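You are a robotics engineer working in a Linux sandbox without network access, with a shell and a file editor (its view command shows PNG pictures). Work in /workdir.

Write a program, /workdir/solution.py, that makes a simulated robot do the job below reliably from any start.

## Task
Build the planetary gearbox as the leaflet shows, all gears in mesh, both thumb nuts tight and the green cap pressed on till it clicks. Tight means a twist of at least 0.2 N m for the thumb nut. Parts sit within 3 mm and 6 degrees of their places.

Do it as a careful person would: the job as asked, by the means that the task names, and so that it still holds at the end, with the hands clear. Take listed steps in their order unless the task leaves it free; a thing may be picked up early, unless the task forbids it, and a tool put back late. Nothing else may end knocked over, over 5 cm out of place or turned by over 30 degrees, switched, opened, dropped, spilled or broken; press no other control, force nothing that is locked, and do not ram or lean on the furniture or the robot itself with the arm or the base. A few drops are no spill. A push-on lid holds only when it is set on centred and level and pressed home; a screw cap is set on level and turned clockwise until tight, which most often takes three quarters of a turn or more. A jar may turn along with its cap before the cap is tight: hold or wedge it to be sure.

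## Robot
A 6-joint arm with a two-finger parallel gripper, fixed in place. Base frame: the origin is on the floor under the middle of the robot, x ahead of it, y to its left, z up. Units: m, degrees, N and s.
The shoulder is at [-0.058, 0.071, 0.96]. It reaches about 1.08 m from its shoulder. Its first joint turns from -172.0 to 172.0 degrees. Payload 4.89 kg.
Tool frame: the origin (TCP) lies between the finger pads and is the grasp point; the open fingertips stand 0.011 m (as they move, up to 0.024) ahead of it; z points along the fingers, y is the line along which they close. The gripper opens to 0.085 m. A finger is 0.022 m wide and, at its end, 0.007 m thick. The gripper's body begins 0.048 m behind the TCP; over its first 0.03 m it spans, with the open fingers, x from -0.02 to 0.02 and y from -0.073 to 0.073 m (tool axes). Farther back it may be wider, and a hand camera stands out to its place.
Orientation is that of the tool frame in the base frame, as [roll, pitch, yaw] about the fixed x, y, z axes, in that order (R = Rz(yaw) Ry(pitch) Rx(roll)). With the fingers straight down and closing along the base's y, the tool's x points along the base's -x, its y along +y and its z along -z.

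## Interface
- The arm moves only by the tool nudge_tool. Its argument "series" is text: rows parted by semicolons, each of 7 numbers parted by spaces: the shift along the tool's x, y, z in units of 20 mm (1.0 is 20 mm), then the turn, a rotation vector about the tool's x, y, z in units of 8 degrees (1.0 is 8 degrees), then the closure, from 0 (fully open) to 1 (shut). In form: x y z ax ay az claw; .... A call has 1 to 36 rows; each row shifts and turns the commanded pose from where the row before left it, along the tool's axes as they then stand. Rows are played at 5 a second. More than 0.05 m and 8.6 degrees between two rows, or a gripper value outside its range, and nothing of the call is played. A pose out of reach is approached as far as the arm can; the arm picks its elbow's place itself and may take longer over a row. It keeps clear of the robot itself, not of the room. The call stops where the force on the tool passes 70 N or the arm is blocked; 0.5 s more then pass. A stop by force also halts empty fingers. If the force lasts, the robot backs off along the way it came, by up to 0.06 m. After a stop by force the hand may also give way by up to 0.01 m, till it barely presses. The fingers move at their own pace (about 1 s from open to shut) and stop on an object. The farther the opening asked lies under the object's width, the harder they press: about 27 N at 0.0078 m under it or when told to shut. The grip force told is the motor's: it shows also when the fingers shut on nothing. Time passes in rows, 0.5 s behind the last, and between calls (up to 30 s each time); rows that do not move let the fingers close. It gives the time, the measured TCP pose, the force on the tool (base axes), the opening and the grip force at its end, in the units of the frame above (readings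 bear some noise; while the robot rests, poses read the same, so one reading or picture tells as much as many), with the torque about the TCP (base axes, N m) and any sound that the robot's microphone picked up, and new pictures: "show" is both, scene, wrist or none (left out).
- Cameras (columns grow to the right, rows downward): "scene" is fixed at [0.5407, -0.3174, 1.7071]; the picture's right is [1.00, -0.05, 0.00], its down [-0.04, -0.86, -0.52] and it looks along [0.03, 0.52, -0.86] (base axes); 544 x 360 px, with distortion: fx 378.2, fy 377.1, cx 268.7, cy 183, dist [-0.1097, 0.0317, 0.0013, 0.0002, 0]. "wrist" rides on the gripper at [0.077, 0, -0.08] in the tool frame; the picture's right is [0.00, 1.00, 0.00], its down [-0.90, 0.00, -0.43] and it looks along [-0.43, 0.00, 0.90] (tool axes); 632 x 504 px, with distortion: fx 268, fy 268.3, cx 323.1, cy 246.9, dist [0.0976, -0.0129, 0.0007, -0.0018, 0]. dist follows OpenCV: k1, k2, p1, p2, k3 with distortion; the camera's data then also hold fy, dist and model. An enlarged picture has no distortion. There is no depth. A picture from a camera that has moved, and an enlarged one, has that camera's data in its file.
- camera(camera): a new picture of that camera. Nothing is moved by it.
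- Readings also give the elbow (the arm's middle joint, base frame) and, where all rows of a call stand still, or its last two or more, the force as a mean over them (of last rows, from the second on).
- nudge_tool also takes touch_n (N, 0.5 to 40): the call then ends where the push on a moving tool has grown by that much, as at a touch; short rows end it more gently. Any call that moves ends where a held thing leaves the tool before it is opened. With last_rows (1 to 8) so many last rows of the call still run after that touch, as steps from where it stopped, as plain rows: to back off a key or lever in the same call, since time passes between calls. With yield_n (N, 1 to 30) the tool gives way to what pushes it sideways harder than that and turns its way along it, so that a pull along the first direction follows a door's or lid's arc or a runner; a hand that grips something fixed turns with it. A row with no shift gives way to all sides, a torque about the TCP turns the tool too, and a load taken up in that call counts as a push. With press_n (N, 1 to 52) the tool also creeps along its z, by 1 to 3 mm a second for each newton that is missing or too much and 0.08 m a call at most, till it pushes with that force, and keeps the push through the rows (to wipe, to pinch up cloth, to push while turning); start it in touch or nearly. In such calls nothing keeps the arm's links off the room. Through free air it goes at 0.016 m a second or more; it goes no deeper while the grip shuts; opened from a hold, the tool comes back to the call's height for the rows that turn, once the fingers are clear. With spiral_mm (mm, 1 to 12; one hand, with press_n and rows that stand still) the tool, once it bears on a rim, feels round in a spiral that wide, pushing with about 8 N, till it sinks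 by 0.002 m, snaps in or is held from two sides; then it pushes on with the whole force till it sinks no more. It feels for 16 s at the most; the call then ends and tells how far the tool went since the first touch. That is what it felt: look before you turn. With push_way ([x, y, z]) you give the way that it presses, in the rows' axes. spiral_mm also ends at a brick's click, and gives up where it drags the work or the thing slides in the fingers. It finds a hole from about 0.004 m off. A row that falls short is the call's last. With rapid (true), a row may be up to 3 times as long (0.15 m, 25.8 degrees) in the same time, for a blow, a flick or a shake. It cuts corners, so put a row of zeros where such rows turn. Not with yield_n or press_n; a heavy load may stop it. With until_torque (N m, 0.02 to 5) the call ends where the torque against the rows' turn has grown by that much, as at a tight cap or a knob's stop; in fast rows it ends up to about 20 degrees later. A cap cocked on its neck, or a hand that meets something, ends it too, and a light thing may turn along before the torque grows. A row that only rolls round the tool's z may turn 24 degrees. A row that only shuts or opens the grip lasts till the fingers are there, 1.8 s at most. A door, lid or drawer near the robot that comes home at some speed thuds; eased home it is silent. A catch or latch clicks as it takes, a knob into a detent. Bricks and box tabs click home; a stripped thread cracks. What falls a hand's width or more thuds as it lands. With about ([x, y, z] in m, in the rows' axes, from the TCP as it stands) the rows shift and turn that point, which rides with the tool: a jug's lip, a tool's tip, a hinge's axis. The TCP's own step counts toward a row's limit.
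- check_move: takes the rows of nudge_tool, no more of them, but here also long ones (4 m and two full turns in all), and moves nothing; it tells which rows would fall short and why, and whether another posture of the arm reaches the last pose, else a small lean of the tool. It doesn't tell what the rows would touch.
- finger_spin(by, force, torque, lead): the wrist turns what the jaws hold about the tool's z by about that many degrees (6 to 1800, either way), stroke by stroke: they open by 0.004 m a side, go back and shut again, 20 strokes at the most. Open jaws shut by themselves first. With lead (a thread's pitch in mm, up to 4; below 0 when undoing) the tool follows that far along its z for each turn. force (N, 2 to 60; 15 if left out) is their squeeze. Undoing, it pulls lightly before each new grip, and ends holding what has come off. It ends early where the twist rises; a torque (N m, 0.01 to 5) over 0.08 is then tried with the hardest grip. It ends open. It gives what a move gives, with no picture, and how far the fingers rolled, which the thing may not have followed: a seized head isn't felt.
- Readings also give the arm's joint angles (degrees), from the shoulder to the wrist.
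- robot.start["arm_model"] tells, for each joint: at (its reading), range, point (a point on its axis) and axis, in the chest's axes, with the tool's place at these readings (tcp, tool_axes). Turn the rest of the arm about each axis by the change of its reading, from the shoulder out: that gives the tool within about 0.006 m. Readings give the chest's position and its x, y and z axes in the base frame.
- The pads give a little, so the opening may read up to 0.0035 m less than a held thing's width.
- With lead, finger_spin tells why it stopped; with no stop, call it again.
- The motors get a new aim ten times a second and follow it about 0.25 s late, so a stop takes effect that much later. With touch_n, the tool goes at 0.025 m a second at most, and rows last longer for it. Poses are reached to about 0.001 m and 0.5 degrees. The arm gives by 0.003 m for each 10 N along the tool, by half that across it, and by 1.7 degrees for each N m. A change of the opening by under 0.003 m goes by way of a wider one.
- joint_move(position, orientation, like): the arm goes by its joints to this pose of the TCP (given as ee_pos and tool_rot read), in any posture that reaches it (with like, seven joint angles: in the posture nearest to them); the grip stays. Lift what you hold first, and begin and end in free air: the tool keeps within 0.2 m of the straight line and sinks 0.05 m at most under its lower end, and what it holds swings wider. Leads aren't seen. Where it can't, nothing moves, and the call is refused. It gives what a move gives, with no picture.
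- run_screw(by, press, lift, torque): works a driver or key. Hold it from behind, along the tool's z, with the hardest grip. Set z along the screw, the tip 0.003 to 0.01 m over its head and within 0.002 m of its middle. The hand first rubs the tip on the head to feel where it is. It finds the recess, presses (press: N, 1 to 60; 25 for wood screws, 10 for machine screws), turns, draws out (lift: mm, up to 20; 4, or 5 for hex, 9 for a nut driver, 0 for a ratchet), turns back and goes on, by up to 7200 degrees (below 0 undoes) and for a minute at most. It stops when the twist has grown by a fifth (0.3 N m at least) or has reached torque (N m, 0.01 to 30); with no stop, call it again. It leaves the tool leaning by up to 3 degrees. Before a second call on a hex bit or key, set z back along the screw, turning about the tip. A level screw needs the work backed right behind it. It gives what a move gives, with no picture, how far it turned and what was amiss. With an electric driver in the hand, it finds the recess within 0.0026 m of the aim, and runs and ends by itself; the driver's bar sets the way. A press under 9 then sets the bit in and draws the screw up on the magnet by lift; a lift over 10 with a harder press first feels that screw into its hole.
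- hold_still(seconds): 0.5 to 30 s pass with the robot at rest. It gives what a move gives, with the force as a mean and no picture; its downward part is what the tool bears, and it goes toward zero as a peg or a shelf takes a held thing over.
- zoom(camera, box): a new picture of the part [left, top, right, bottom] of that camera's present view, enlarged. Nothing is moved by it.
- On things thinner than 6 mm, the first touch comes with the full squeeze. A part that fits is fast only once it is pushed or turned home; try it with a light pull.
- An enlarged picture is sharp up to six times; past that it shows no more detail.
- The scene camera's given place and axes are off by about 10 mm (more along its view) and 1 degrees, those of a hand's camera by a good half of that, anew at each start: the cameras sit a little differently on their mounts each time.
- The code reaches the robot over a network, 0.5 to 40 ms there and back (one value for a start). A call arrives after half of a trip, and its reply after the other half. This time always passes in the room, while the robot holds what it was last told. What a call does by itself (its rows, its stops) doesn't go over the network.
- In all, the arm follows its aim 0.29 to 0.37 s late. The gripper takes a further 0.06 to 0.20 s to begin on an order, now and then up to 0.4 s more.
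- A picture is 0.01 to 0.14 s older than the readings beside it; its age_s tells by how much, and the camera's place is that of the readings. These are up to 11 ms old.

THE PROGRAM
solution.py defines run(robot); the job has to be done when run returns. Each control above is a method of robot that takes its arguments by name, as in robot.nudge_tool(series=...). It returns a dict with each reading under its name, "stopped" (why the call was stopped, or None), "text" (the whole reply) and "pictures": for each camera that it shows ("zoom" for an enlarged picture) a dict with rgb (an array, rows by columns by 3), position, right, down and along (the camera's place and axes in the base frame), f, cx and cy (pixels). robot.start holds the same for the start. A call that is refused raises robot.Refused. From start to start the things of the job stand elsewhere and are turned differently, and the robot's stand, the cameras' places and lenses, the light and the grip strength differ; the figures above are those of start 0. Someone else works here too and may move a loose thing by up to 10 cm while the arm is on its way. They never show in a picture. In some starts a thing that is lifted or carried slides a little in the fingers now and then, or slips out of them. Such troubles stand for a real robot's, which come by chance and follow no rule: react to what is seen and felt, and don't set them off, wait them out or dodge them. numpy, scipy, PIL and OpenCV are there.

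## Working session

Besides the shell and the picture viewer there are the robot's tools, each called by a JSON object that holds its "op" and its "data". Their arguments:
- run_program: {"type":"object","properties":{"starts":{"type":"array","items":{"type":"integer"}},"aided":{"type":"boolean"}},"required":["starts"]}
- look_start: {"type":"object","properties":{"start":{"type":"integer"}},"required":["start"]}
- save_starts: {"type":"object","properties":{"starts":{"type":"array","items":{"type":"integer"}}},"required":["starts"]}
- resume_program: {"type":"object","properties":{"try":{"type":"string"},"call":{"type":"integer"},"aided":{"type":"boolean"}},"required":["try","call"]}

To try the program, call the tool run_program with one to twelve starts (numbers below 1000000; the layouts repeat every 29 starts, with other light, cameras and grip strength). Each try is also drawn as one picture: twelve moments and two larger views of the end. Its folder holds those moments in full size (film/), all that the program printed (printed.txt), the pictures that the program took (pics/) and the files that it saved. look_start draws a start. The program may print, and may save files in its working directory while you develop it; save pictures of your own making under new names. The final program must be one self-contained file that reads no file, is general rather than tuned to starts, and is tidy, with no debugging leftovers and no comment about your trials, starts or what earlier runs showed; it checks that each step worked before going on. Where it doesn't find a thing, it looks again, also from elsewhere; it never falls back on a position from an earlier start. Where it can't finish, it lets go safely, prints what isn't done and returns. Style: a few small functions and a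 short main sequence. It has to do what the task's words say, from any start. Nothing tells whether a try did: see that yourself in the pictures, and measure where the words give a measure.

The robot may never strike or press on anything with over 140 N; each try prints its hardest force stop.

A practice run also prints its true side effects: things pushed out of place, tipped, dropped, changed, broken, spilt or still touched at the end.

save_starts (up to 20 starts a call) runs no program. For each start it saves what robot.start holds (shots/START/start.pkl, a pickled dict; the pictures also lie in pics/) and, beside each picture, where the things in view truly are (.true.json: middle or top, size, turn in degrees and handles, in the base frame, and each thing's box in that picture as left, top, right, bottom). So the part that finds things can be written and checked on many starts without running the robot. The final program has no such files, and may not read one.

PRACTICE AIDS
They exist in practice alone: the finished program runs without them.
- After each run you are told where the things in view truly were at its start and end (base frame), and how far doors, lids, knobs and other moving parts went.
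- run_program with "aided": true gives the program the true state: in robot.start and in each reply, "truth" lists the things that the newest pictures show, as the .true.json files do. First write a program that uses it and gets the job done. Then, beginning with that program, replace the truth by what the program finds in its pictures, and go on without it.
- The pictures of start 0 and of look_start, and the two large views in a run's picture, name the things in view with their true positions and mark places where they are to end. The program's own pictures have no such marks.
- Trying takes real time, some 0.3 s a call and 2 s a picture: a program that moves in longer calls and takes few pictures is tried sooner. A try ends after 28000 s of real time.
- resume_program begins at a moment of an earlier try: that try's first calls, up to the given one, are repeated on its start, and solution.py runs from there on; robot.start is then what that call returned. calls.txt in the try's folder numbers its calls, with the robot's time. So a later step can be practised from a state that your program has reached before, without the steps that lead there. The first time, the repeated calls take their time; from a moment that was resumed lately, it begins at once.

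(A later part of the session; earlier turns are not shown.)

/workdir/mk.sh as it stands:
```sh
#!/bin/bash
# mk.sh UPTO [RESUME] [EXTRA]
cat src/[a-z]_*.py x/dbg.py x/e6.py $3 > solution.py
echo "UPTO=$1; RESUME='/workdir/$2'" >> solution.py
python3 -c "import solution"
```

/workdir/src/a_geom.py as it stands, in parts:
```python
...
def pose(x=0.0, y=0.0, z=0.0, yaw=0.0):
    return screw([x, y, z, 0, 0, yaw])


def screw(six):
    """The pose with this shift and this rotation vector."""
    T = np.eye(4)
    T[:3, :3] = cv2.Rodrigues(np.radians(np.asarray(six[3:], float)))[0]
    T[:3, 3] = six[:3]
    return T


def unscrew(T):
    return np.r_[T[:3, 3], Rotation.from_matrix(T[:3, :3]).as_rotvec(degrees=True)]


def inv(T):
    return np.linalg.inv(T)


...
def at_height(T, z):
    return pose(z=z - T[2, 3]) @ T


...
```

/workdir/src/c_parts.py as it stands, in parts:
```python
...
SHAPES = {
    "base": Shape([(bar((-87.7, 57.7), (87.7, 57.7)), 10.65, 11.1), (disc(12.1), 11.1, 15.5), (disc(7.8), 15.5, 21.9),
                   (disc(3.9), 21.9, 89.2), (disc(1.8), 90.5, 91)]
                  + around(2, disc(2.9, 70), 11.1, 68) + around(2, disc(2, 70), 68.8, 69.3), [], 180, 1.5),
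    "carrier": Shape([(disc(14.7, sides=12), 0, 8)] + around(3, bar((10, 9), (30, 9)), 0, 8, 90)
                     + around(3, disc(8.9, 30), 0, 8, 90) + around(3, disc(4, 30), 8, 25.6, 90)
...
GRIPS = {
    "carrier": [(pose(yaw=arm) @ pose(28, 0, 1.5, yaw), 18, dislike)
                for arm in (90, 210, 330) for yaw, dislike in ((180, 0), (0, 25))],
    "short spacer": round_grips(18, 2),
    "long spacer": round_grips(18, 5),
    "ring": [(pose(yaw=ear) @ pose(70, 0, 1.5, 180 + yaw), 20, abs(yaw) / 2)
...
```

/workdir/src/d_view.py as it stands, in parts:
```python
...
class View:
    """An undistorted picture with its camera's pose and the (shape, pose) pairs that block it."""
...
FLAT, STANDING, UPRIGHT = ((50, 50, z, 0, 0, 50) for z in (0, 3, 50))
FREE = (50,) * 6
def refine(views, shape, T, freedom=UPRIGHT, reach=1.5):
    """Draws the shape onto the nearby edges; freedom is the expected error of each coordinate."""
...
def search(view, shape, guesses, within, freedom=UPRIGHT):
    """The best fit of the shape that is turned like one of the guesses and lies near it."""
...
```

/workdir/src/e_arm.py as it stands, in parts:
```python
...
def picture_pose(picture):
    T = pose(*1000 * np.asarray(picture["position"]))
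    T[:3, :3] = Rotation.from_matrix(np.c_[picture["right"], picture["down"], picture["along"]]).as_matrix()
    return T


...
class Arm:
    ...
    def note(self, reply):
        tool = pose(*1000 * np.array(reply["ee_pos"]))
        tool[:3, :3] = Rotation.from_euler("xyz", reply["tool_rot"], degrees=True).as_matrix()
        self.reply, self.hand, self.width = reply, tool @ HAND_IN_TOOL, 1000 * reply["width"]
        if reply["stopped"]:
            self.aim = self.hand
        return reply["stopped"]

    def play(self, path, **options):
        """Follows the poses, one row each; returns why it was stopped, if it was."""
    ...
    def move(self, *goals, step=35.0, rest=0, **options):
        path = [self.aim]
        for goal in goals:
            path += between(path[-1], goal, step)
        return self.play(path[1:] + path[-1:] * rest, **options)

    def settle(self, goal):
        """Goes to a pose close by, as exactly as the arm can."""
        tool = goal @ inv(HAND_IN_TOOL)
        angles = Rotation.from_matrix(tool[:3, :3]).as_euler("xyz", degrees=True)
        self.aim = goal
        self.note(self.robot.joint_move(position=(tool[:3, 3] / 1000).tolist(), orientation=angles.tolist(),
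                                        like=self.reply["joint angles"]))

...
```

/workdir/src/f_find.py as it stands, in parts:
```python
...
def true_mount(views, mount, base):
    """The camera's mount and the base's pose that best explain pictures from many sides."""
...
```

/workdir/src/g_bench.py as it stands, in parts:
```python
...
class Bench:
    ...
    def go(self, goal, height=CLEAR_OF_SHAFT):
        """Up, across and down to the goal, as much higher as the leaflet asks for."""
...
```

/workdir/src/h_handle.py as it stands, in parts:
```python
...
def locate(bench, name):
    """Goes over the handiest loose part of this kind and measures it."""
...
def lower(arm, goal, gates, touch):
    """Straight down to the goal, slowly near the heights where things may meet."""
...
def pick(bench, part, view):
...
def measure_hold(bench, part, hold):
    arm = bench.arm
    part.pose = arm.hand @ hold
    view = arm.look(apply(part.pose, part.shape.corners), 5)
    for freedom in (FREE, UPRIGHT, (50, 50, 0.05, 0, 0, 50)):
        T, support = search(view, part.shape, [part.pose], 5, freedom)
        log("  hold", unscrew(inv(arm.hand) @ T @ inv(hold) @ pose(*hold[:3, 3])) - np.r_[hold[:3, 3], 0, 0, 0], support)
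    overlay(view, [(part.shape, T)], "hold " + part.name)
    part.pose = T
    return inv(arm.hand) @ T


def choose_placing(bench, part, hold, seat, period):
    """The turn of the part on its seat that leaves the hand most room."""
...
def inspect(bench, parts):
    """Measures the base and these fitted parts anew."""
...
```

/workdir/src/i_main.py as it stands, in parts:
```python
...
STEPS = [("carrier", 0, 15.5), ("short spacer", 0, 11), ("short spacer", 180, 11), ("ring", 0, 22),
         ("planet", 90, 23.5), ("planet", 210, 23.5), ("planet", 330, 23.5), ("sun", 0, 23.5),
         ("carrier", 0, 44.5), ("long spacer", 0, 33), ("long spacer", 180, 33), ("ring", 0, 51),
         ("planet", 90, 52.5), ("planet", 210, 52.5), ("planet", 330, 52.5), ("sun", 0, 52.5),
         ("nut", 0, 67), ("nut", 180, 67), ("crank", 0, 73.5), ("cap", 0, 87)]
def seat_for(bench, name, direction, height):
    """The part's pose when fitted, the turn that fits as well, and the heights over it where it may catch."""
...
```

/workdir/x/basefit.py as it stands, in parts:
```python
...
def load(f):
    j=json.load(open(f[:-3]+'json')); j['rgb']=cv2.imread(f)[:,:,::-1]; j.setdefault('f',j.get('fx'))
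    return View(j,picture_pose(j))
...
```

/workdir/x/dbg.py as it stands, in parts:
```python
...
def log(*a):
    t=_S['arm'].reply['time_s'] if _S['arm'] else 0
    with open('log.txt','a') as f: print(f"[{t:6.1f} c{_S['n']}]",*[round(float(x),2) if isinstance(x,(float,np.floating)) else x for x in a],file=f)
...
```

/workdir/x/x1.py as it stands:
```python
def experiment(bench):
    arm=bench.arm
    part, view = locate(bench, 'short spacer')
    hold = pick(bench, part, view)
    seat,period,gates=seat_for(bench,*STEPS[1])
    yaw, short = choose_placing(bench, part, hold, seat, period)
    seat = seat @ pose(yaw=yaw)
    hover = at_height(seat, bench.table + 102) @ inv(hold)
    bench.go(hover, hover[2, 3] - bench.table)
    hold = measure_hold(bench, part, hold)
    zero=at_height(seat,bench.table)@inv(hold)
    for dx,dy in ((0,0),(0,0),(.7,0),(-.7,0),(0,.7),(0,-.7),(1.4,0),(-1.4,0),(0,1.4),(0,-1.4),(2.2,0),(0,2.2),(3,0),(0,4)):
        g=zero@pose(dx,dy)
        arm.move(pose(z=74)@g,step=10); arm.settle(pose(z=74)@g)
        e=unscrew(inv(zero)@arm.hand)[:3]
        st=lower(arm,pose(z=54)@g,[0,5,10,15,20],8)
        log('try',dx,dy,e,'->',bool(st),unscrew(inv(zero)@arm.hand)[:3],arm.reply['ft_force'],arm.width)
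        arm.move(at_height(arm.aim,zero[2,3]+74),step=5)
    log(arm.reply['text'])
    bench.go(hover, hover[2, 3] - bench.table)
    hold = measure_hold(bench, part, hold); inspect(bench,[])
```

{"op": "run_program", "data": {"starts": [5], "aided": true}}

```text
start 5: the program crashed; ended at 4 s after 2 calls; force stops 0; side effects: none; picture: runs/009_start5/film.png
truly, at the start (base frame, m): gearbox base middle [0.625, 0.362, 0.785], turned -45.0 degrees; planet carrier middle [0.342, 0.607, 0.758], turned 137.0 degrees; short spacer middle [0.418, 0.294, 0.745], turned 73.0 degrees; short spacer middle [0.533, 0.253, 0.745], turned 125.0 degrees; ring gear middle [0.493, 0.571, 0.749], turned -43.0 degrees; planet gear middle [0.41, 0.521, 0.754], turned -136.0 degrees; planet gear middle [0.384, 0.368, 0.754], turned 49.0 degrees; planet gear middle [0.65, 0.504, 0.75], turned -45.0 degrees; sun gear middle [0.212, 0.431, 0.754], turned 170.0 degrees; planet carrier middle [0.809, 0.056, 0.758], turned 110.0 degrees; long spacer middle [0.601, 0.247, 0.749], turned 98.0 degrees; long spacer middle [0.882, -0.056, 0.749], turned -92.0 degrees; ring gear middle [0.8, 0.219, 0.749], turned -41.0 degrees; planet gear middle [0.757, 0.371, 0.75], turned 42.0 degrees; planet gear middle [0.705, 0.452, 0.75], turned 152.0 degrees; planet gear middle [0.763, -0.038, 0.754], turned -81.0 degrees
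truly, at the end (base frame, m): gearbox base middle [0.625, 0.362, 0.785], turned -45.0 degrees; planet carrier middle [0.342, 0.607, 0.758], turned 137.0 degrees; short spacer middle [0.418, 0.294, 0.745], turned 73.0 degrees; short spacer middle [0.533, 0.253, 0.745], turned 125.0 degrees; ring gear middle [0.493, 0.571, 0.749], turned -43.0 degrees; planet gear middle [0.41, 0.521, 0.754], turned -136.0 degrees; planet gear middle [0.384, 0.368, 0.754], turned 49.0 degrees; planet gear middle [0.65, 0.504, 0.75], turned -45.0 degrees; sun gear middle [0.212, 0.431, 0.754], turned 170.0 degrees; planet carrier middle [0.809, 0.056, 0.758], turned 110.0 degrees; long spacer middle [0.601, 0.247, 0.749], turned 98.0 degrees; long spacer middle [0.882, -0.056, 0.749], turned -92.0 degrees; ring gear middle [0.8, 0.219, 0.749], turned -41.0 degrees; planet gear middle [0.757, 0.371, 0.75], turned 42.0 degrees; planet gear middle [0.705, 0.452, 0.75], turned 152.0 degrees; planet gear middle [0.763, -0.038, 0.754], turned -81.0 degrees
Traceback (most recent call last):
  File "solution.py", line 973, in run
    calibrate(bench); survey(bench,list(GRIPS))
    ~~~~~~~~~^^^^^^^
  File "solution.py", line 683, in calibrate
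    bench.base = find_base(bench)
                 ~~~~~~~~~^^^^^^^
  File "solution.py", line 674, in find_base
    T, support = max(sightings(view, "base", bench.table), key=lambda fit: fit[1], default=(None, 0))
                 ~~~^^^^^^^^^^^^^^^^^^^^^^^^^^^^^^^^^^^^^^^^^^^^^^^^^^^^^^^^^^^^^^^^^^^^^^^^^^^^^^^^^
  File "solution.py", line 552, in sightings
    middle = view.on_level(view.size / 2, table + points[0, 2])
                                                  ~~~~~~^^^^^^
IndexError: index 0 is out of bounds for axis 0 with size 0
```

```bash
cd /workdir && grep -v '  ! nudge' runs/009_*/log.txt | sed 2,10d
```

```text
grep: runs/009_*/log.txt: No such file or directory
```

```bash
cd /workdir && sed -i 's/"base": (10, /"base": (11.1, /' src/f_find.py && grep -n '"base": (' src/f_find.py && ./mk.sh 1 none x/x1.py && ls runs | tail -3
```

```text
5:    "base": (11.1, (-20, 160), (0, 100), (0, 255)),
007_start5
008_start5
009_start5
```

{"op": "run_program", "data": {"starts": [5], "aided": true}}

```text
start 5: the program ran to its end; ended at 240 s after 133 calls; force stops 0; side effects: gb spacer01 is still touched; picture: runs/010_start5/film.png
truly, at the start (base frame, m): gearbox base middle [0.625, 0.362, 0.785], turned -45.0 degrees; planet carrier middle [0.342, 0.607, 0.758], turned 137.0 degrees; short spacer middle [0.418, 0.294, 0.745], turned 73.0 degrees; short spacer middle [0.533, 0.253, 0.745], turned 125.0 degrees; ring gear middle [0.493, 0.571, 0.749], turned -43.0 degrees; planet gear middle [0.41, 0.521, 0.754], turned -136.0 degrees; planet gear middle [0.384, 0.368, 0.754], turned 49.0 degrees; planet gear middle [0.65, 0.504, 0.75], turned -45.0 degrees; sun gear middle [0.212, 0.431, 0.754], turned 170.0 degrees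; planet carrier middle [0.809, 0.056, 0.758], turned 110.0 degrees; long spacer middle [0.601, 0.247, 0.749], turned 98.0 degrees; long spacer middle [0.882, -0.056, 0.749], turned -92.0 degrees; ring gear middle [0.8, 0.219, 0.749], turned -41.0 degrees; planet gear middle [0.757, 0.371, 0.75], turned 42.0 degrees; planet gear middle [0.705, 0.452, 0.75], turned 152.0 degrees; planet gear middle [0.763, -0.038, 0.754], turned -81.0 degrees
truly, at the end (base frame, m): gearbox base middle [0.625, 0.362, 0.785], turned -45.0 degrees; planet carrier middle [0.342, 0.607, 0.758], turned 137.0 degrees; short spacer middle [0.418, 0.294, 0.745], turned 73.0 degrees; short spacer middle [0.574, 0.411, 0.848], turned 66.0 degrees; ring gear middle [0.493, 0.571, 0.749], turned -43.0 degrees; planet gear middle [0.41, 0.521, 0.754], turned -136.0 degrees; planet gear middle [0.384, 0.368, 0.754], turned 49.0 degrees; planet gear middle [0.65, 0.504, 0.75], turned -45.0 degrees; sun gear middle [0.212, 0.431, 0.754], turned 170.0 degrees; planet carrier middle [0.627, 0.355, 0.769], turned -165.0 degrees; long spacer middle [0.601, 0.247, 0.749], turned 98.0 degrees; ring gear middle [0.8, 0.219, 0.749], turned -41.0 degrees; planet gear middle [0.757, 0.371, 0.75], turned 42.0 degrees; planet gear middle [0.705, 0.452, 0.75], turned 152.0 degrees; hand crank middle [0.257, 0.537, 0.759], turned 167.0 degrees; thumb nut middle [0.534, 0.152, 0.747], turned 140.0 degrees
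```

```bash
cd /workdir && grep -v '  ! nudge' $(ls -d runs/* | tail -1)/log.txt | sed 2,10d
```

```text
[  44.2 c30] calibration [ 1.69  2.64 14.75  0.01  0.13  0.53] [624.96 361.91 739.89   0.     0.   135.45] [0.76 0.73 0.73 0.71 0.73 0.78 0.71 0.74 0.65 0.68 0.78 0.76]
[ 109.0 c47] === step 0 ('carrier', 0, 15.5) real 111.44
[ 113.9 c49] locate carrier [815.75  57.81 744.68   0.     0.   109.82] 0.74
[ 117.6 c51]  second look [ 0.22 -0.14 -0.56  0.    0.   -0.02] 0.66 grip [-24.25 -14.     1.5    0.     0.    30.  ] width 28.0
[ 123.1 c54]  gripped 17.9 33.8 [0.4, 0.0, 0.9] err [ 0.15 -1.    0.52 -0.   -0.2   0.2 ]
[ 123.1 c54]  placing (np.float64(-3.5953034098031167), np.int64(60), 0)
[ 127.4 c56]   hold [ 0.09 -0.12 -0.06 -0.08  0.09 -0.35] 0.69
[ 127.4 c56]   hold [ 0.1  -0.11 -0.06  0.   -0.   -0.38] 0.69
[ 127.4 c56]   hold [ 0.12 -0.11 -0.01  0.   -0.   -0.38] 0.69
[ 129.5 c58]  entry err [-0.16  0.14 -0.38  0.1   0.1   0.17] [0.7, 0.3, -0.5]
[ 136.5 c59]  down None [-0.67 -0.21  0.92  0.1   0.1   0.17] [-0.9, 0.3, 1.2] [-0.01, 0.04, 0.01] 17.9
[ 140.8 c63]   base [ 0.13 -0.06  0.    0.    0.   -0.04] 0.69
[ 140.8 c64]   seen carrier [-0.39 -0.26  0.    0.    0.    0.18] 0.78 [-0.34 -0.24  0.17  0.04 -0.15  0.19] 0.78
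[ 141.9 c65] === step 1 ('short spacer', 0, 11) real 137.1
[ 144.4 c67] locate short spacer [533.82 253.04 740.5    0.     0.    -0.  ] 0.96
[ 146.7 c69]  second look [ 0.01  0.17 -0.69  0.    0.    0.  ] 0.88 grip [   0.    0.    2.   -0.   -0. -165.] width 28.0
[ 151.1 c72]  gripped 16.6 32.7 [0.4, 0.8, 0.2] err [ 1.39  0.74 -0.18  0.2   0.   -0.2 ]
[ 151.1 c72]  placing (np.float64(-5.633348444457552), np.int64(165), 0)
[ 155.2 c74]   hold [ 0.47 -0.04  0.69  0.21  0.06  0.  ] 0.91
[ 155.2 c74]   hold [ 0.5  -0.08  0.72 -0.    0.   -0.  ] 0.92
[ 155.2 c74]   hold [-0.01 -0.07  0.01 -0.    0.   -0.  ] 0.85
[ 160.9 c77] try 0 0 [-0.    0.32 73.44] -> True [-0.01 -0.63 62.04] [1.6, -0.9, -0.1] 16.6
[ 167.8 c81] try 0 0 [-0.04 -0.22 73.84] -> False [-0.36 -0.34 53.64] [0.1, 0.4, 0.3] 16.6
[ 174.4 c85] try 0.7 0 [ 1.05 -0.47 74.54] -> True [-0.22 -0.56 62.14] [0.7, 0.6, 1.0] 16.6
[ 181.3 c89] try -0.7 0 [-0.37 -0.02 73.74] -> False [-0.08 -0.25 53.54] [-0.8, 0.1, -1.1] 16.6
[ 188.1 c93] try 0 0.7 [-0.14  0.74 73.74] -> True [-0.08  0.01 62.14] [-0.1, 1.6, 0.4] 16.6
[ 195.0 c97] try 0 -0.7 [-0.33 -1.21 73.53] -> False [-0.96 -0.65 54.43] [-3.6, -0.8, 2.1] 16.6
[ 200.5 c101] try 1.4 0 [ 1.62  0.13 73.74] -> True [ 1.69  0.36 68.84] [0.3, -0.2, 0.2] 16.6
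[ 206.5 c105] try -1.4 0 [-1.49  0.4  74.04] -> True [-1.2  -0.62 62.04] [-0.8, 0.3, 0.0] 16.6
[ 212.5 c109] try 0 1.4 [ 0.06  1.47 73.64] -> True [-0.83  0.32 61.94] [0.0, 0.3, 0.7] 16.6
[ 217.7 c113] try 0 -1.4 [ 0.67 -1.86 73.73] -> True [-0.15 -2.4  68.83] [-0.2, -0.1, 0.8] 16.6
[ 222.6 c117] try 2.2 0 [ 2.24 -0.46 74.14] -> True [ 2.1  -0.01 68.64] [-0.5, -0.4, 1.0] 16.6
[ 227.6 c121] try 0 2.2 [-0.57  1.93 74.04] -> True [ 0.49  1.63 68.94] [0.2, -0.2, 0.5] 16.6
[ 232.7 c125] try 3 0 [ 3.51 -0.51 74.14] -> True [ 2.07 -0.55 68.83] [0.3, -0.3, 1.3] 16.6
[ 237.6 c129] try 0 4 [-0.15  3.56 73.85] -> True [-0.23  3.22 68.75] [-0.7, -0.6, 0.7] 16.6
[ 238.6 c130] time_s: 238.6
ee_pos: [0.5726, 0.4078, 0.8402]
tool_rot: [179.9, 0.0, 135.9]
ft_force: [-0.7, -0.6, -0.8]
wrist_torque: [-0.01, 0.0, -0.01]
width: 0.0166
grip_force: 34.0
joint angles: [26.7, 32.5, 0.0, 94.6, 127.2, 90.0, 70.8]
elbow: [0.2607, 0.1097, 1.3191]
joints allow a turn about the tool's z of: [100.0, -240.0]
chest position: [0.0001, -0.0, 0.9601]
chest axes: [[1.0, 0.0, 0.0], [0.0, 1.0, 0.0], [0.0, 0.0, 1.0]]
[ 240.2 c132]   hold [0.47 0.03 0.69 0.12 0.1  0.  ] 0.91
[ 240.2 c132]   hold [0.5  0.01 0.71 0.   0.   0.  ] 0.9
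[ 240.2 c132]   hold [ 0.    0.02  0.01 -0.    0.    0.  ] 0.84
[ 240.2 c133]   base [-0.15  0.1   0.    0.    0.    0.07] 0.69
```

```bash
cd /workdir && cat > x/vw.py <<'EOF'
import glob,pickle,sys,time,json
for f in sorted(glob.glob('/workdir/src/[a-z]_*.py')): exec(open(f).read())
np.set_printoptions(precision=2,suppress=True,linewidth=200)
def views(run):
    out={}
    with open(glob.glob(f'/workdir/runs/{run}*')[0]+'/views.pkl','rb') as f:
        while True:
            try: d=pickle.load(f)
            except EOFError: return out
            d['pic']['rgb']=cv2.imdecode(d['pic']['rgb'],1); out[d['n']]=d
EOF
cat > x/t1.py <<'EOF'
exec(open('x/vw.py').read())
V=views('010')
H=np.array([d['hand'] for d in V.values()]); C=np.array([picture_pose(d['pic']) for d in V.values()])
M0=inv(H[0])@C[0]
def res(x): return np.array([unscrew(inv(screw(x[6:])@h@M0@screw(x[:6]))@c)*[1,1,1,3,3,3] for h,c in zip(H,C)]).ravel()
r=least_squares(res,np.zeros(12),loss='cauchy',f_scale=0.1); print(r.x, (M0@screw(r.x[:6]))[:3,3])
for n,e in zip(V,r.fun.reshape(-1,6)/[1,1,1,3,3,3]): print(n,e,V[n]['pic']['age_s'] if 'age_s' in V[n]['pic'] else '')
print({k:v for k,v in V[2]['pic'].items() if k!='rgb'})
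EOF
python3 x/t1.py
python3 - <<'EOF'
p='/workdir/src/h_handle.py'; s=open(p).read()
s=s.replace("for freedom in (FREE, UPRIGHT, (50, 50, 0.05, 0, 0, 50)):","for freedom in (FREE,):")
open(p,'w').write(s)
EOF
cat > x/x2.py <<'EOF'
def experiment(bench):
    arm=bench.arm
    part, view = locate(bench, 'short spacer')
    hold = pick(bench, part, view)
    seat,period,gates=seat_for(bench,*STEPS[1])
    yaw, short = choose_placing(bench, part, hold, seat, period)
    seat = seat @ pose(yaw=yaw)
    hover = at_height(seat, bench.table + 102) @ inv(hold)
    bench.go(hover, hover[2, 3] - bench.table)
    hold = measure_hold(bench, part, hold)
    zero=at_height(seat,bench.table)@inv(hold)
    arm.move(pose(z=80)@zero,step=10); arm.settle(pose(z=80)@zero)
    for k in range(6):
        arm.note(arm.robot.hold_still(seconds=0.5)); log('still',unscrew(inv(zero)@arm.hand))
    for k in range(6):
        arm.play([arm.aim]); log('zero row',unscrew(inv(zero)@arm.hand))
    for mode in ('joint','spiral','star','hard'):
      for dx,dy in ((0,0),(.5,0),(-.5,0),(0,.5),(0,-.5)):
        g=zero@pose(dx,dy)
        arm.move(pose(z=73)@g,step=10); arm.settle(pose(z=73)@g)
        e=unscrew(inv(zero)@arm.hand)[:3]; t0=arm.reply['time_s']
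        if mode=='joint':
            st=None
            for z in (70,67,64,61,58):
                arm.settle(pose(z=z)@g); log('   ',z,unscrew(inv(zero)@arm.hand),arm.reply['ft_force'])
                if arm.reply['ft_force'][2]>3: st=True; break
        if mode=='spiral':
            lower(arm,pose(z=64.5)@g,[0,5,10],8)
            st=arm.play([arm.aim]*3,press_n=6,spiral_mm=2); log(st); arm.aim=arm.hand
        if mode=='star':
            lower(arm,pose(z=64.5)@g,[0,5,10],8)
            st=arm.play([pose(z=64-0.5*k)@g@pose(*(1.3*np.array([np.cos(k//2*2.51),np.sin(k//2*2.51)]))) for k in range(14)],touch_n=12)
        if mode=='hard':
            st=lower(arm,pose(z=52)@g,[0,5,10,15,20],22)
        log(mode,dx,dy,e,'->',bool(st),unscrew(inv(zero)@arm.hand)[:3],arm.reply['ft_force'],arm.width,arm.reply['time_s']-t0)
        arm.move(at_height(arm.aim,zero[2,3]+76),step=8)
      measure_hold(bench, part, hold)
    bench.go(hover, hover[2, 3] - bench.table)
    inspect(bench,[])
EOF
./mk.sh 1 runs/010_start5/state1.pkl x/x2.py
```

```text
[-0.9   1.52 -0.3   0.    0.05  0.01 -0.93 -0.45 -1.15 -0.04 -0.02  0.01] [ 76.8    0.07 103.93]
2 [ 0.06  0.05 -0.22  0.   -0.01  0.02] 0.023
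4 [ 0.09 -0.11 -0.01 -0.01  0.01 -0.04] 0.041
6 [-0.29 -0.27 -0.03 -0.    0.01 -0.04] 0.029
8 [-0.13  0.25  0.17  0.01  0.    0.01] 0.045
10 [ 0.32  0.07 -0.01 -0.07  0.08  0.04] 0.019
12 [-0.03  0.01 -0.    0.06  0.14 -0.01] 0.044
14 [-0.05 -0.08  0.03 -0.01  0.01  0.06] 0.04
16 [-0.13  0.02  0.36  0.06  0.08 -0.02] 0.034
18 [ 0.18 -0.15  0.05 -0.02 -0.03  0.03] 0.025
20 [ 0.21 -0.08 -0.3  -0.04 -0.04 -0.05] 0.048
22 [ 0.13  0.2  -0.16  0.04 -0.02 -0.  ] 0.037
24 [-0.01  0.01  0.11 -0.02 -0.07 -0.02] 0.04
26 [ 0.03 -0.1   0.08  0.09  0.07 -0.05] 0.044
28 [-0.02 -0.03  0.04  0.18  0.06 -0.04] 0.027
30 [-0.17 -0.62  0.02  0.07  0.03 -0.03] 0.028
32 [ 0.19  0.05  0.07 -0.04 -0.03  0.01] 0.02
34 [-0.11  0.07 -0.06 -0.02  0.01 -0.  ] 0.027
36 [-0.5  -0.33 -0.   -0.09  0.08  0.04] 0.04
38 [-0.   -0.02  0.2   0.01 -0.01  0.  ] 0.05
40 [-0.07  0.01 -0.15  0.01 -0.01  0.02] 0.03
42 [-0.1  -0.03 -0.2   0.07  0.02  0.02] 0.048
44 [-0.03  0.22 -0.71  0.09 -0.05 -0.03] 0.037
46 [-0.05 -0.22 -0.22 -0.03  0.01  0.04] 0.049
49 [ 0.44 -0.33  0.38 -0.08 -0.02 -0.01] 0.049
51 [-0.02  0.    0.04 -0.02  0.09  0.06] 0.026
56 [-0.05 -0.28  0.06  0.02  0.    0.01] 0.038
63 [ 0.25  0.11  0.03  0.08 -0.06 -0.01] 0.042
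64 [ 0.25  0.11  0.03  0.08 -0.06 -0.01] 0.049
67 [ 0.45 -0.23 -0.11  0.05 -0.03 -0.01] 0.048
69 [ 0.06 -0.14 -0.18  0.01 -0.01  0.01] 0.041
74 [-0.01  0.03  0.01 -0.05  0.07 -0.  ] 0.051
132 [ 0.17  0.1  -0.1  -0.1   0.12  0.06] 0.042
133 [ 0.17  0.1  -0.1  -0.1   0.12  0.06] 0.029
{'position': array([0.57, 0.31, 1.2 ]), 'right': array([-0.32,  0.95, -0.  ]), 'down': array([0.85, 0.29, 0.43]), 'along': array([ 0.41,  0.14, -0.9 ]), 'f': 495.9, 'cx': 316.0, 'cy': 432.3, 'age_s': 0.023}
```

{"op": "resume_program", "data": {"try": "010_start5", "call": 65, "aided": true}}

```text
start 5: the program ran to its end; ended at 350 s after 137 calls; force stops 0; side effects: gb spacer01 is still touched; picture: runs/011_start5/film.png
truly, at the start (base frame, m): gearbox base middle [0.625, 0.362, 0.785], turned -45.0 degrees; planet carrier middle [0.342, 0.607, 0.758], turned 137.0 degrees; short spacer middle [0.418, 0.294, 0.745], turned 73.0 degrees; short spacer middle [0.533, 0.253, 0.745], turned 125.0 degrees; ring gear middle [0.493, 0.571, 0.749], turned -43.0 degrees; planet gear middle [0.41, 0.521, 0.754], turned -136.0 degrees; planet gear middle [0.384, 0.368, 0.754], turned 49.0 degrees; planet gear middle [0.65, 0.504, 0.75], turned -45.0 degrees; sun gear middle [0.212, 0.431, 0.754], turned 170.0 degrees; planet carrier middle [0.809, 0.056, 0.758], turned 110.0 degrees; long spacer middle [0.601, 0.247, 0.749], turned 98.0 degrees; long spacer middle [0.882, -0.056, 0.749], turned -92.0 degrees; ring gear middle [0.8, 0.219, 0.749], turned -41.0 degrees; planet gear middle [0.757, 0.371, 0.75], turned 42.0 degrees; planet gear middle [0.705, 0.452, 0.75], turned 152.0 degrees; planet gear middle [0.763, -0.038, 0.754], turned -81.0 degrees
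truly, at the end (base frame, m): gearbox base middle [0.625, 0.362, 0.785], turned -45.0 degrees; planet carrier middle [0.342, 0.607, 0.758], turned 137.0 degrees; short spacer middle [0.418, 0.294, 0.745], turned 73.0 degrees; short spacer middle [0.575, 0.412, 0.846], turned 67.0 degrees; ring gear middle [0.493, 0.571, 0.749], turned -43.0 degrees; planet gear middle [0.41, 0.521, 0.754], turned -136.0 degrees; planet gear middle [0.384, 0.368, 0.754], turned 49.0 degrees; planet gear middle [0.65, 0.504, 0.75], turned -45.0 degrees; sun gear middle [0.212, 0.431, 0.754], turned 170.0 degrees; planet carrier middle [0.627, 0.355, 0.769], turned -164.0 degrees; long spacer middle [0.601, 0.247, 0.749], turned 98.0 degrees; ring gear middle [0.8, 0.219, 0.749], turned -41.0 degrees; planet gear middle [0.757, 0.371, 0.75], turned 42.0 degrees; planet gear middle [0.705, 0.452, 0.75], turned 152.0 degrees; hand crank middle [0.257, 0.537, 0.759], turned 167.0 degrees; thumb nut middle [0.534, 0.152, 0.747], turned 140.0 degrees
```

```bash
cd /workdir && grep -v '  ! nudge' $(ls -d runs/* | tail -1)/log.txt | cut -c1-260
```

```text
[ 142.8 c66] === step 1 ('short spacer', 0, 11) real 153.19
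[ 145.2 c68] locate short spacer [533.59 252.86 740.52   0.     0.    -0.  ] 0.96
[ 147.6 c70]  second look [-0.06  0.32 -0.35  0.    0.   -0.  ] 0.76 grip [   0.    0.    2.   -0.   -0. -165.] width 28.1
[ 151.9 c73]  gripped 16.7 33.5 [-0.2, 0.8, 0.1] err [-0.52  0.    0.37  0.1  -0.1   0.2 ]
[ 151.9 c73]  placing (np.float64(-3.7172711459943657), np.int64(165), 0)
[ 156.2 c75]   hold [ 0.02 -0.06  0.06  0.17 -0.01  0.  ] 0.93
[ 159.3 c78] still [-0.57 -0.57 80.33  0.07 -0.01 -0.11]
[ 160.3 c79] still [-0.57 -0.57 80.33  0.07 -0.01 -0.11]
[ 161.4 c80] still [-0.57 -0.57 80.33  0.07 -0.01 -0.11]
[ 162.4 c81] still [-0.57 -0.57 80.33  0.07 -0.01 -0.11]
[ 163.4 c82] still [-0.57 -0.57 80.33  0.07 -0.01 -0.11]
[ 164.5 c83] still [-0.57 -0.57 80.33  0.07 -0.01 -0.11]
[ 165.3 c84] zero row [-0.57 -0.57 80.33  0.07 -0.01 -0.11]
[ 166.1 c85] zero row [-0.57 -0.57 80.33  0.07 -0.01 -0.11]
[ 167.0 c86] zero row [-0.57 -0.57 80.33  0.07 -0.01 -0.11]
[ 167.8 c87] zero row [-0.57 -0.57 80.33  0.07 -0.01 -0.11]
[ 168.6 c88] zero row [-0.57 -0.57 80.33  0.07 -0.01 -0.11]
[ 169.4 c89] zero row [-0.57 -0.57 80.33  0.07 -0.01 -0.11]
[ 171.9 c92]     70 [ 0.02  0.19 69.84  0.07 -0.01 -0.11] [0.2, 0.7, 0.4]
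[ 172.8 c93]     67 [ 0.45 -0.08 66.74  0.07 -0.01 -0.11] [-0.2, -0.2, 0.1]
[ 173.6 c94]     64 [ 0.17 -0.07 63.44  0.07 -0.01 -0.11] [-0.4, 0.1, -0.3]
[ 174.4 c95]     61 [ 0.03  0.04 62.74 -0.03 -0.01 -0.11] [-0.6, 0.0, 1.8]
[ 175.3 c96]     58 [ 0.18  0.15 57.24  0.17 -0.01 -0.11] [0.2, -0.2, -0.8]
[ 175.3 c96] joint 0 0 [ 0.15 -0.11 72.94] -> False [ 0.18  0.15 57.24] [0.2, -0.2, -0.8] 16.7 4.2
[ 179.0 c100]     70 [ 0.16 -0.52 69.94  0.07 -0.01 -0.11] [-0.7, 0.3, 0.2]
[ 179.8 c101]     67 [-0.05 -0.44 66.84  0.07 -0.01 -0.11] [0.3, 1.2, -0.1]
[ 180.6 c102]     64 [ 0.24 -0.42 63.84  0.07 -0.01 -0.11] [0.1, 0.0, -0.4]
[ 181.5 c103]     61 [ 0.17 -0.63 62.73  0.07 -0.01 -0.11] [-0.8, -1.1, 3.8]
[ 181.5 c103] joint 0.5 0 [ 0.22 -0.47 72.94] -> True [ 0.17 -0.63 62.73] [-0.8, -1.1, 3.8] 16.7 3.4
[ 185.0 c107]     70 [-0.26  0.18 70.34  0.07 -0.01 -0.11] [1.0, 0.0, 0.7]
[ 185.8 c108]     67 [-0.47 -0.01 67.14  0.07 -0.01 -0.11] [0.3, -0.2, -0.1]
[ 186.7 c109]     64 [-0.47  0.14 64.24  0.07 -0.01 -0.01] [-0.2, 1.1, -0.1]
[ 187.5 c110]     61 [-0.53  0.09 60.74  0.07 -0.01 -0.01] [0.0, 0.0, 0.1]
[ 188.3 c111]     58 [-0.45 -0.11 57.84  0.07 -0.01 -0.11] [0.9, 0.5, -0.3]
[ 188.3 c111] joint -0.5 0 [-0.41 -0.11 73.34] -> False [-0.45 -0.11 57.84] [0.9, 0.5, -0.3] 16.7 4.1
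[ 192.0 c115]     70 [-0.05  0.68 70.14  0.07 -0.01 -0.01] [1.1, -0.6, 0.5]
[ 192.9 c116]     67 [-0.19  0.27 66.84  0.07 -0.01 -0.11] [1.7, 0.3, 0.3]
[ 193.7 c117]     64 [-0.32  0.28 64.44  0.07 -0.01 -0.11] [-0.1, 0.7, -0.8]
[ 194.5 c118]     61 [-0.32  0.25 62.84 -0.03 -0.01 -0.11] [-0.6, -0.9, 3.4]
[ 194.5 c118] joint 0 0.5 [-0.2   0.81 73.64] -> True [-0.32  0.25 62.84] [-0.6, -0.9, 3.4] 16.7 3.3
[ 198.1 c122]     70 [-0.41 -0.95 70.13  0.07 -0.01 -0.11] [0.5, -0.1, -0.4]
[ 198.9 c123]     67 [-0.26 -0.93 66.83  0.07 -0.01 -0.11] [-0.3, 0.7, 0.2]
[ 199.7 c124]     64 [-0.19 -0.99 63.73  0.07 -0.01 -0.11] [-0.4, -0.9, -0.2]
[ 200.6 c125]     61 [-0.18 -0.84 62.73  0.07 -0.01 -0.11] [0.1, -0.1, 4.0]
[ 200.6 c125] joint 0 -0.5 [-0.2  -1.03 72.93] -> True [-0.18 -0.84 62.73] [0.1, -0.1, 4.0] 16.7 3.4
[ 201.6 c127]   hold [-0.03 -0.02 -0.   -0.09  0.04  0.  ] 0.91
[ 212.8 c131] stopped in row 3: it sank and bears again, or is held from two sides; the commanded pose is now the measured one
[ 212.8 c131] spiral 0 0 [-0.98 -0.39 73.43] -> True [ 0.08 -0.29 12.24] [0.2, -0.8, 0.6] 16.7 9.5
[ 226.5 c136] stopped in row 3: it sank and bears again, or is held from two sides; the commanded pose is now the measured one
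[ 226.5 c136] spiral 0.5 0 [-0.03 -0.15 73.04] -> True [-0.27  0.06 12.44] [0.1, 0.2, 0.6] 16.7 9.9
[ 240.7 c141] stopped in row 3: it sank and bears again, or is held from two sides; the commanded pose is now the measured one
[ 240.7 c141] spiral -0.5 0 [-1.23 -0.08 73.24] -> True [-0.33  0.07 12.64] [-0.7, -0.2, 0.6] 16.7 10.3
[ 253.8 c146] stopped in row 3: it sank and bears again, or is held from two sides; the commanded pose is now the measured one
[ 253.8 c146] spiral 0 0.5 [-0.28  0.14 73.04] -> True [-0.44 -0.15 12.24] [0.6, 0.2, 0.2] 16.7 9.2
[ 267.9 c151] stopped in row 3: it sank and bears again, or is held from two sides; the commanded pose is now the measured one
[ 267.9 c151] spiral 0 -0.5 [-0.34 -0.93 72.73] -> True [-0.45 -0.42 12.23] [-0.1, 0.8, -0.7] 16.7 10.3
[ 270.1 c153]   hold [-0.06 -0.02 -0.03 -0.05 -0.11 -0.  ] 0.89
[ 277.5 c157] star 0 0 [-0.36 -0.92 73.23] -> False [-0.44  0.12 57.84] [1.8, 2.1, -0.4] 16.7 5.7
[ 286.0 c162] star 0.5 0 [ 0.1  -0.05 72.94] -> False [ 0.18 -0.54 62.84] [-1.4, 1.4, 10.6] 16.7 5.7
[ 294.5 c167] star -0.5 0 [ 0.19 -0.48 73.04] -> False [-0.44  0.26 57.14] [0.1, 2.9, -0.2] 16.7 5.6
[ 303.0 c172] star 0 0.5 [-0.68  0.02 72.84] -> False [-0.57  0.24 58.94] [0.6, 6.7, 1.6] 16.7 5.6
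[ 311.6 c177] star 0 -0.5 [-0.02 -0.83 72.93] -> False [-0.09 -0.15 57.54] [-2.8, -1.5, 1.0] 16.7 5.7
[ 312.8 c179]   hold [-0.04 -0.01  0.   -0.05 -0.11 -0.  ] 0.88
[ 319.0 c182] hard 0 0 [-0.3  -0.55 73.33] -> True [-0.18 -0.25 61.94] [0.3, -0.5, -0.2] 16.7 4.5
[ 325.9 c186] hard 0.5 0 [ 0.15 -0.55 72.74] -> True [-0.18 -0.5  62.54] [-0.4, 0.0, 1.3] 16.7 4.2
[ 332.9 c190] hard -0.5 0 [-0.69  0.09 73.14] -> False [-0.68 -0.69 62.53] [-2.6, 0.6, 21.1] 16.7 4.3
[ 339.9 c194] hard 0 0.5 [-0.06 -0.12 72.84] -> False [-0.44  0.54 52.64] [-0.6, -0.1, -0.8] 16.7 4.2
[ 347.2 c198] hard 0 -0.5 [-0.49 -1.11 73.43] -> True [-0.61 -0.64 62.73] [0.2, -0.3, 1.3] 16.7 4.2
[ 348.2 c200]   hold [-0.05  0.03  0.09  0.42 -0.17 -0.  ] 0.86
[ 349.9 c202]   base [-0.31 -0.01  0.    0.    0.    0.21] 0.68
```

```bash
cd /workdir && cat > x/t2.py <<'EOF'
exec(open('x/vw.py').read())
V=views('010'); W=views('011')
H=np.array([d['hand'] for d in V.values()]); C=np.array([picture_pose(d['pic']) for d in V.values()])
M0=inv(H[0])@C[0]
def res(x): return np.array([unscrew(inv(pose(*x[6:])@h@M0@screw(x[:6]))@c)*[1,1,1,3,3,3] for h,c in zip(H,C)]).ravel()
x=least_squares(res,np.zeros(9),loss='cauchy',f_scale=0.1).x; M0=M0@screw(x[:6])
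for n,d in W.items(): print(n,unscrew(inv(pose(*x[6:])@d['hand']@M0)@picture_pose(d['pic'])))
for mode in (0,1):
    hand=(lambda d:d['hand']) if mode==0 else (lambda d:pose(*-x[6:])@picture_pose(d['pic'])@inv(M0))
    vs=[View(V[n]['pic'],hand(V[n])@M0) for n in range(8,31,2)]
    M,B,sup=true_mount(vs,M0,pose(625,362,740,135.4)); print(unscrew(inv(M0)@M),unscrew(B),np.mean(sup))
    print(np.array([unscrew(inv(B)@refine([v],SHAPES['base'],B,FLAT)[0])[[0,1,5]] for v in vs]).T)
    for d in (V[67],V[69],W[68],W[70]): print(unscrew(search(View(d['pic'],hand(d)@M),SHAPES['short spacer'],[pose(533.6,253,740)],3)[0])[:3])
    for d in (V[49],V[51]): print(unscrew(search(View(d['pic'],hand(d)@M),SHAPES['carrier'],[pose(815.7,57.8,744,109.8)],3)[0]))
EOF
python3 x/t2.py
cat > x/x3.py <<'EOF'
def experiment(bench):
    arm=bench.arm
    if RIM: GRIPS['ring']=GRIPS['ring'][6:]
    part, view = locate(bench, 'ring')
    hold = pick(bench, part, view)
    seat,period,gates=seat_for(bench,*STEPS[3])
    yaw, short = choose_placing(bench, part, hold, seat, period)
    seat = seat @ pose(yaw=yaw)
    hover = at_height(seat, bench.table + 102) @ inv(hold)
    bench.go(hover, hover[2, 3] - bench.table)
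    hold = measure_hold(bench, part, hold)
    for mode in (2,2,2,5,5,5):
        zero=at_height(seat,bench.table)@inv(hold)
        g=zero
        arm.move(pose(z=73)@g,step=10); arm.settle(pose(z=73)@g)
        e=unscrew(inv(zero)@arm.hand); t0=arm.reply['time_s']
        lower(arm,pose(z=64.5)@g,[0,5,10],4)
        log(' low',unscrew(inv(pose(z=64.5)@zero)@arm.hand),arm.reply['ft_force'],arm.reply['wrist_torque'])
        st=arm.play([arm.aim]*3,press_n=mode,spiral_mm=2); log(st); arm.aim=arm.hand
        log(mode,e,'->',unscrew(inv(zero)@arm.hand),arm.reply['ft_force'],arm.reply['wrist_torque'],arm.width,arm.reply['time_s']-t0)
        measure_hold(bench, part, hold)
        arm.move(at_height(arm.aim,zero[2,3]+82),step=8,rest=2)
        hold=measure_hold(bench, part, hold)
    bench.go(hover, hover[2, 3] - bench.table)
    inspect(bench,[])
RIM=False
EOF
./mk.sh 1 runs/010_start5/state1.pkl x/x3.py
```

```text
68 [ 0.05  0.21 -0.24  0.03  0.03  0.03]
70 [-0.01 -0.2  -0.06 -0.05  0.04  0.03]
75 [-0.07 -0.02 -0.2  -0.07  0.15 -0.  ]
127 [-0.01 -0.08 -0.23 -0.08  0.12  0.09]
153 [-0.   -0.1  -0.2  -0.1   0.12  0.02]
179 [ 0.06  0.01  0.07 -0.04  0.13  0.01]
200 [ 0.13  0.05 -0.17 -0.06  0.11  0.  ]
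202 [-0.35  0.34  0.05 -0.05  0.11 -0.01]
[ 2.03  0.9  14.94 -0.06  0.17  0.52] [624.96 361.9  739.93   0.     0.   135.45] 0.7288696950629235
[[-0.08  0.27  0.05 -0.25  0.13 -0.11  0.09  0.04  0.17 -0.16  0.12 -0.03]
 [-0.01 -0.04  0.04 -0.1   0.05 -0.02  0.06 -0.11  0.12 -0.08  0.05  0.04]
 [ 0.05  0.03 -0.04  0.06 -0.03 -0.01 -0.08  0.09 -0.07  0.06 -0.05  0.01]]
[533.83 253.03 740.44]
[533.61 253.17 740.22]
[533.6  252.86 740.48]
[533.45 253.17 740.36]
[815.74  57.81 744.8    0.     0.   109.81]
[815.77  58.17 744.38   0.     0.   109.79]
[ 1.92  1.2  15.08 -0.05  0.07  0.57] [625.47 361.52 739.94   0.     0.   135.42] 0.6807900755466688
[[-0.3  -0.25  0.29 -0.16  0.4   0.13  0.18  0.13 -0.16  0.05  0.15 -0.5 ]
 [-0.05 -0.12  0.13  0.26  0.17 -0.02  0.03 -0.14 -0.22  0.18 -0.08  0.16]
 [ 0.   -0.03 -0.   -0.   -0.03 -0.08 -0.06  0.06 -0.1   0.16 -0.03 -0.  ]]
[533.78 252.85 740.48]
[533.89 252.75 740.36]
[533.92 252.74 740.78]
[533.72 252.98 740.4 ]
[816.36  57.68 744.66   0.     0.   109.74]
[816.17  57.74 744.65   0.     0.   109.68]
```

{"op": "resume_program", "data": {"try": "010_start5", "call": 65, "aided": true}}

```text
start 5: the program ran to its end; ended at 264 s after 54 calls; force stops 0; side effects: gb ring1 is still touched; picture: runs/012_start5/film.png
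truly, at the start (base frame, m): gearbox base middle [0.625, 0.362, 0.785], turned -45.0 degrees; planet carrier middle [0.342, 0.607, 0.758], turned 137.0 degrees; short spacer middle [0.418, 0.294, 0.745], turned 73.0 degrees; short spacer middle [0.533, 0.253, 0.745], turned 125.0 degrees; ring gear middle [0.493, 0.571, 0.749], turned -43.0 degrees; planet gear middle [0.41, 0.521, 0.754], turned -136.0 degrees; planet gear middle [0.384, 0.368, 0.754], turned 49.0 degrees; planet gear middle [0.65, 0.504, 0.75], turned -45.0 degrees; sun gear middle [0.212, 0.431, 0.754], turned 170.0 degrees; planet carrier middle [0.809, 0.056, 0.758], turned 110.0 degrees; long spacer middle [0.601, 0.247, 0.749], turned 98.0 degrees; long spacer middle [0.882, -0.056, 0.749], turned -92.0 degrees; ring gear middle [0.8, 0.219, 0.749], turned -41.0 degrees; planet gear middle [0.757, 0.371, 0.75], turned 42.0 degrees; planet gear middle [0.705, 0.452, 0.75], turned 152.0 degrees; planet gear middle [0.763, -0.038, 0.754], turned -81.0 degrees
truly, at the end (base frame, m): gearbox base middle [0.625, 0.362, 0.785], turned -45.0 degrees; planet carrier middle [0.342, 0.607, 0.758], turned 137.0 degrees; short spacer middle [0.418, 0.294, 0.745], turned 73.0 degrees; short spacer middle [0.533, 0.253, 0.745], turned 125.0 degrees; ring gear middle [0.493, 0.571, 0.749], turned -43.0 degrees; planet gear middle [0.41, 0.521, 0.754], turned -136.0 degrees; planet gear middle [0.384, 0.368, 0.754], turned 49.0 degrees; planet gear middle [0.65, 0.504, 0.75], turned -45.0 degrees; sun gear middle [0.212, 0.431, 0.754], turned 170.0 degrees; planet carrier middle [0.627, 0.355, 0.769], turned -165.0 degrees; long spacer middle [0.601, 0.247, 0.749], turned 98.0 degrees; ring gear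 middle [0.624, 0.363, 0.848], turned -44.0 degrees; planet gear middle [0.757, 0.371, 0.75], turned 42.0 degrees; planet gear middle [0.705, 0.452, 0.75], turned 152.0 degrees; hand crank middle [0.257, 0.537, 0.759], turned 167.0 degrees; thumb nut middle [0.534, 0.152, 0.747], turned 140.0 degrees
```

```bash
cd /workdir && grep -v '  ! nudge' $(ls -d runs/* | tail -1)/log.txt | cut -c1-260
```

```text
[ 142.8 c66] === step 1 ('short spacer', 0, 11) real 1.73
[ 145.8 c68] locate ring [800.17 218.36 744.16   0.     0.   138.61] 0.81
[ 149.6 c70]  second look [ 0.05 -0.04 -0.12  0.    0.    0.03] 0.78 grip [-70.    0.    1.5   0.    0.   -0. ] width 30.1
[ 154.0 c73]  gripped 20.0 33.6 [0.8, -0.7, 0.2] err [ 0.01 -0.07  0.24  0.1  -0.1   0.03]
[ 154.0 c73]  placing (np.float64(-8.986710571598257), np.int64(0), 0)
[ 157.2 c75]   hold [-0.06  0.04 -0.02 -0.02 -0.14 -0.01] 0.88
[ 161.6 c78]  low [ 0.12  0.26  0.36  0.08 -0.04  0.22] [-0.3, -0.3, -0.6] [-0.06, -0.02, 0.07]
[ 174.2 c79] None
[ 174.2 c79] 2 [-0.75  0.02 72.66  0.08 -0.04  0.22] -> [-0.44  0.17 16.46  0.08 -0.04  0.22] [-0.1, -0.6, 0.1] [-0.03, -0.01, -0.01] 20.0 14.8
[ 174.2 c80]   hold [ 0.02  0.12 -0.18 -0.29  0.16  0.14] 0.74
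[ 177.2 c82]   hold [-0.01 -0.14 -0.45  0.15  0.4  -0.13] 0.91
[ 181.1 c85]  low [ 0.18 -0.39  0.5  -0.17  0.06 -0.01] [0.3, -0.2, -0.1] [-0.05, -0.01, -0.02]
[ 197.0 c86] None
[ 197.0 c86] 2 [ 0.66 -0.54 72.8  -0.17  0.06 -0.01] -> [ 0.13  0.34 16.92  0.03 -1.74 -0.22] [0.7, 0.9, 0.1] [-0.01, 0.0, -0.03] 20.0 18.1
[ 197.0 c87]   hold [ 0.18  0.28 -0.18 -0.12  0.17  0.24] 0.74
[ 199.9 c89]   hold [ 0.13  0.29 -0.24 -0.15  0.17  0.25] 0.9
[ 203.9 c92]  low [-0.24  0.01 -0.23 -0.22  0.04 -0.07] [0.1, -0.1, -0.3] [-0.06, -0.02, 0.0]
[ 214.3 c93] None
[ 214.3 c93] 2 [ 0.75  0.18 72.47 -0.22  0.04 -0.07] -> [ 0.17  0.6  16.58  0.58 -1.37 -0.26] [-0.2, -0.1, 0.2] [-0.06, 0.01, 0.05] 20.0 12.6
[ 214.3 c94]   hold [ 0.06  0.01  0.13 -0.04 -0.06  0.03] 0.74
[ 217.2 c96]   hold [-0.01  0.09 -0.28  0.05  0.25  0.07] 0.91
[ 221.2 c99]  low [ 0.2  -0.17  0.39  0.24  0.08 -0.2 ] [-0.8, -0.7, -0.4] [-0.03, -0.03, 0.04]
[ 229.3 c100] stopped in row 3: it sank and bears again, or is held from two sides; the commanded pose is now the measured one
[ 229.3 c100] 5 [ 0.48 -0.13 72.59  0.23 -0.02 -0.3 ] -> [ 0.37  0.16 12.4  -0.07 -1.22 -0.41] [0.1, -0.9, 0.2] [0.01, 0.0, 0.01] 20.0 10.3
[ 229.3 c101]   hold [-0.06  0.42  0.73 -0.21 -0.87  0.39] 0.7
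[ 232.2 c103]   hold [ 0.04  0.24  0.49  0.19 -0.41  0.17] 0.9
[ 236.2 c106]  low [ 0.14 -0.41  0.38  0.13 -0.13 -0.13] [-0.5, -0.6, -0.5] [-0.03, 0.02, 0.01]
[ 244.6 c107] stopped in row 3: it sank and bears again, or is held from two sides; the commanded pose is now the measured one
[ 244.6 c107] 5 [ 0.22 -0.55 72.68  0.13 -0.13 -0.23] -> [ 0.3   0.02 12.08  0.33 -0.42 -0.43] [-0.3, 0.3, 1.0] [-0.03, -0.01, -0.02] 20.0 10.6
[ 244.6 c108]   hold [-0.15  0.4  -0.01 -0.16 -0.3   0.35] 0.72
[ 247.6 c110]   hold [-0.03  0.34 -0.09 -0.03  0.08  0.28] 0.9
[ 251.5 c113]  low [ 0.21 -0.22 -0.02 -0.1   0.05 -0.15] [0.3, -0.8, -0.6] [-0.07, -0.01, 0.06]
[ 259.7 c114] stopped in row 3: it sank and bears again, or is held from two sides; the commanded pose is now the measured one
[ 259.7 c114] 5 [ 0.89 -0.72 73.18 -0.2   0.05 -0.15] -> [ 0.28  0.38 11.89  0.3  -0.15 -0.15] [0.5, -0.3, 0.6] [-0.03, 0.01, -0.01] 20.0 10.4
[ 259.7 c115]   hold [-0.11  0.11  0.37 -0.14 -0.6   0.11] 0.71
[ 262.6 c117]   hold [ 0.03  0.09  0.3  -0.09 -0.22  0.09] 0.89
[ 264.4 c119]   base [ 0.22  0.17  0.    0.    0.   -0.16] 0.58
```

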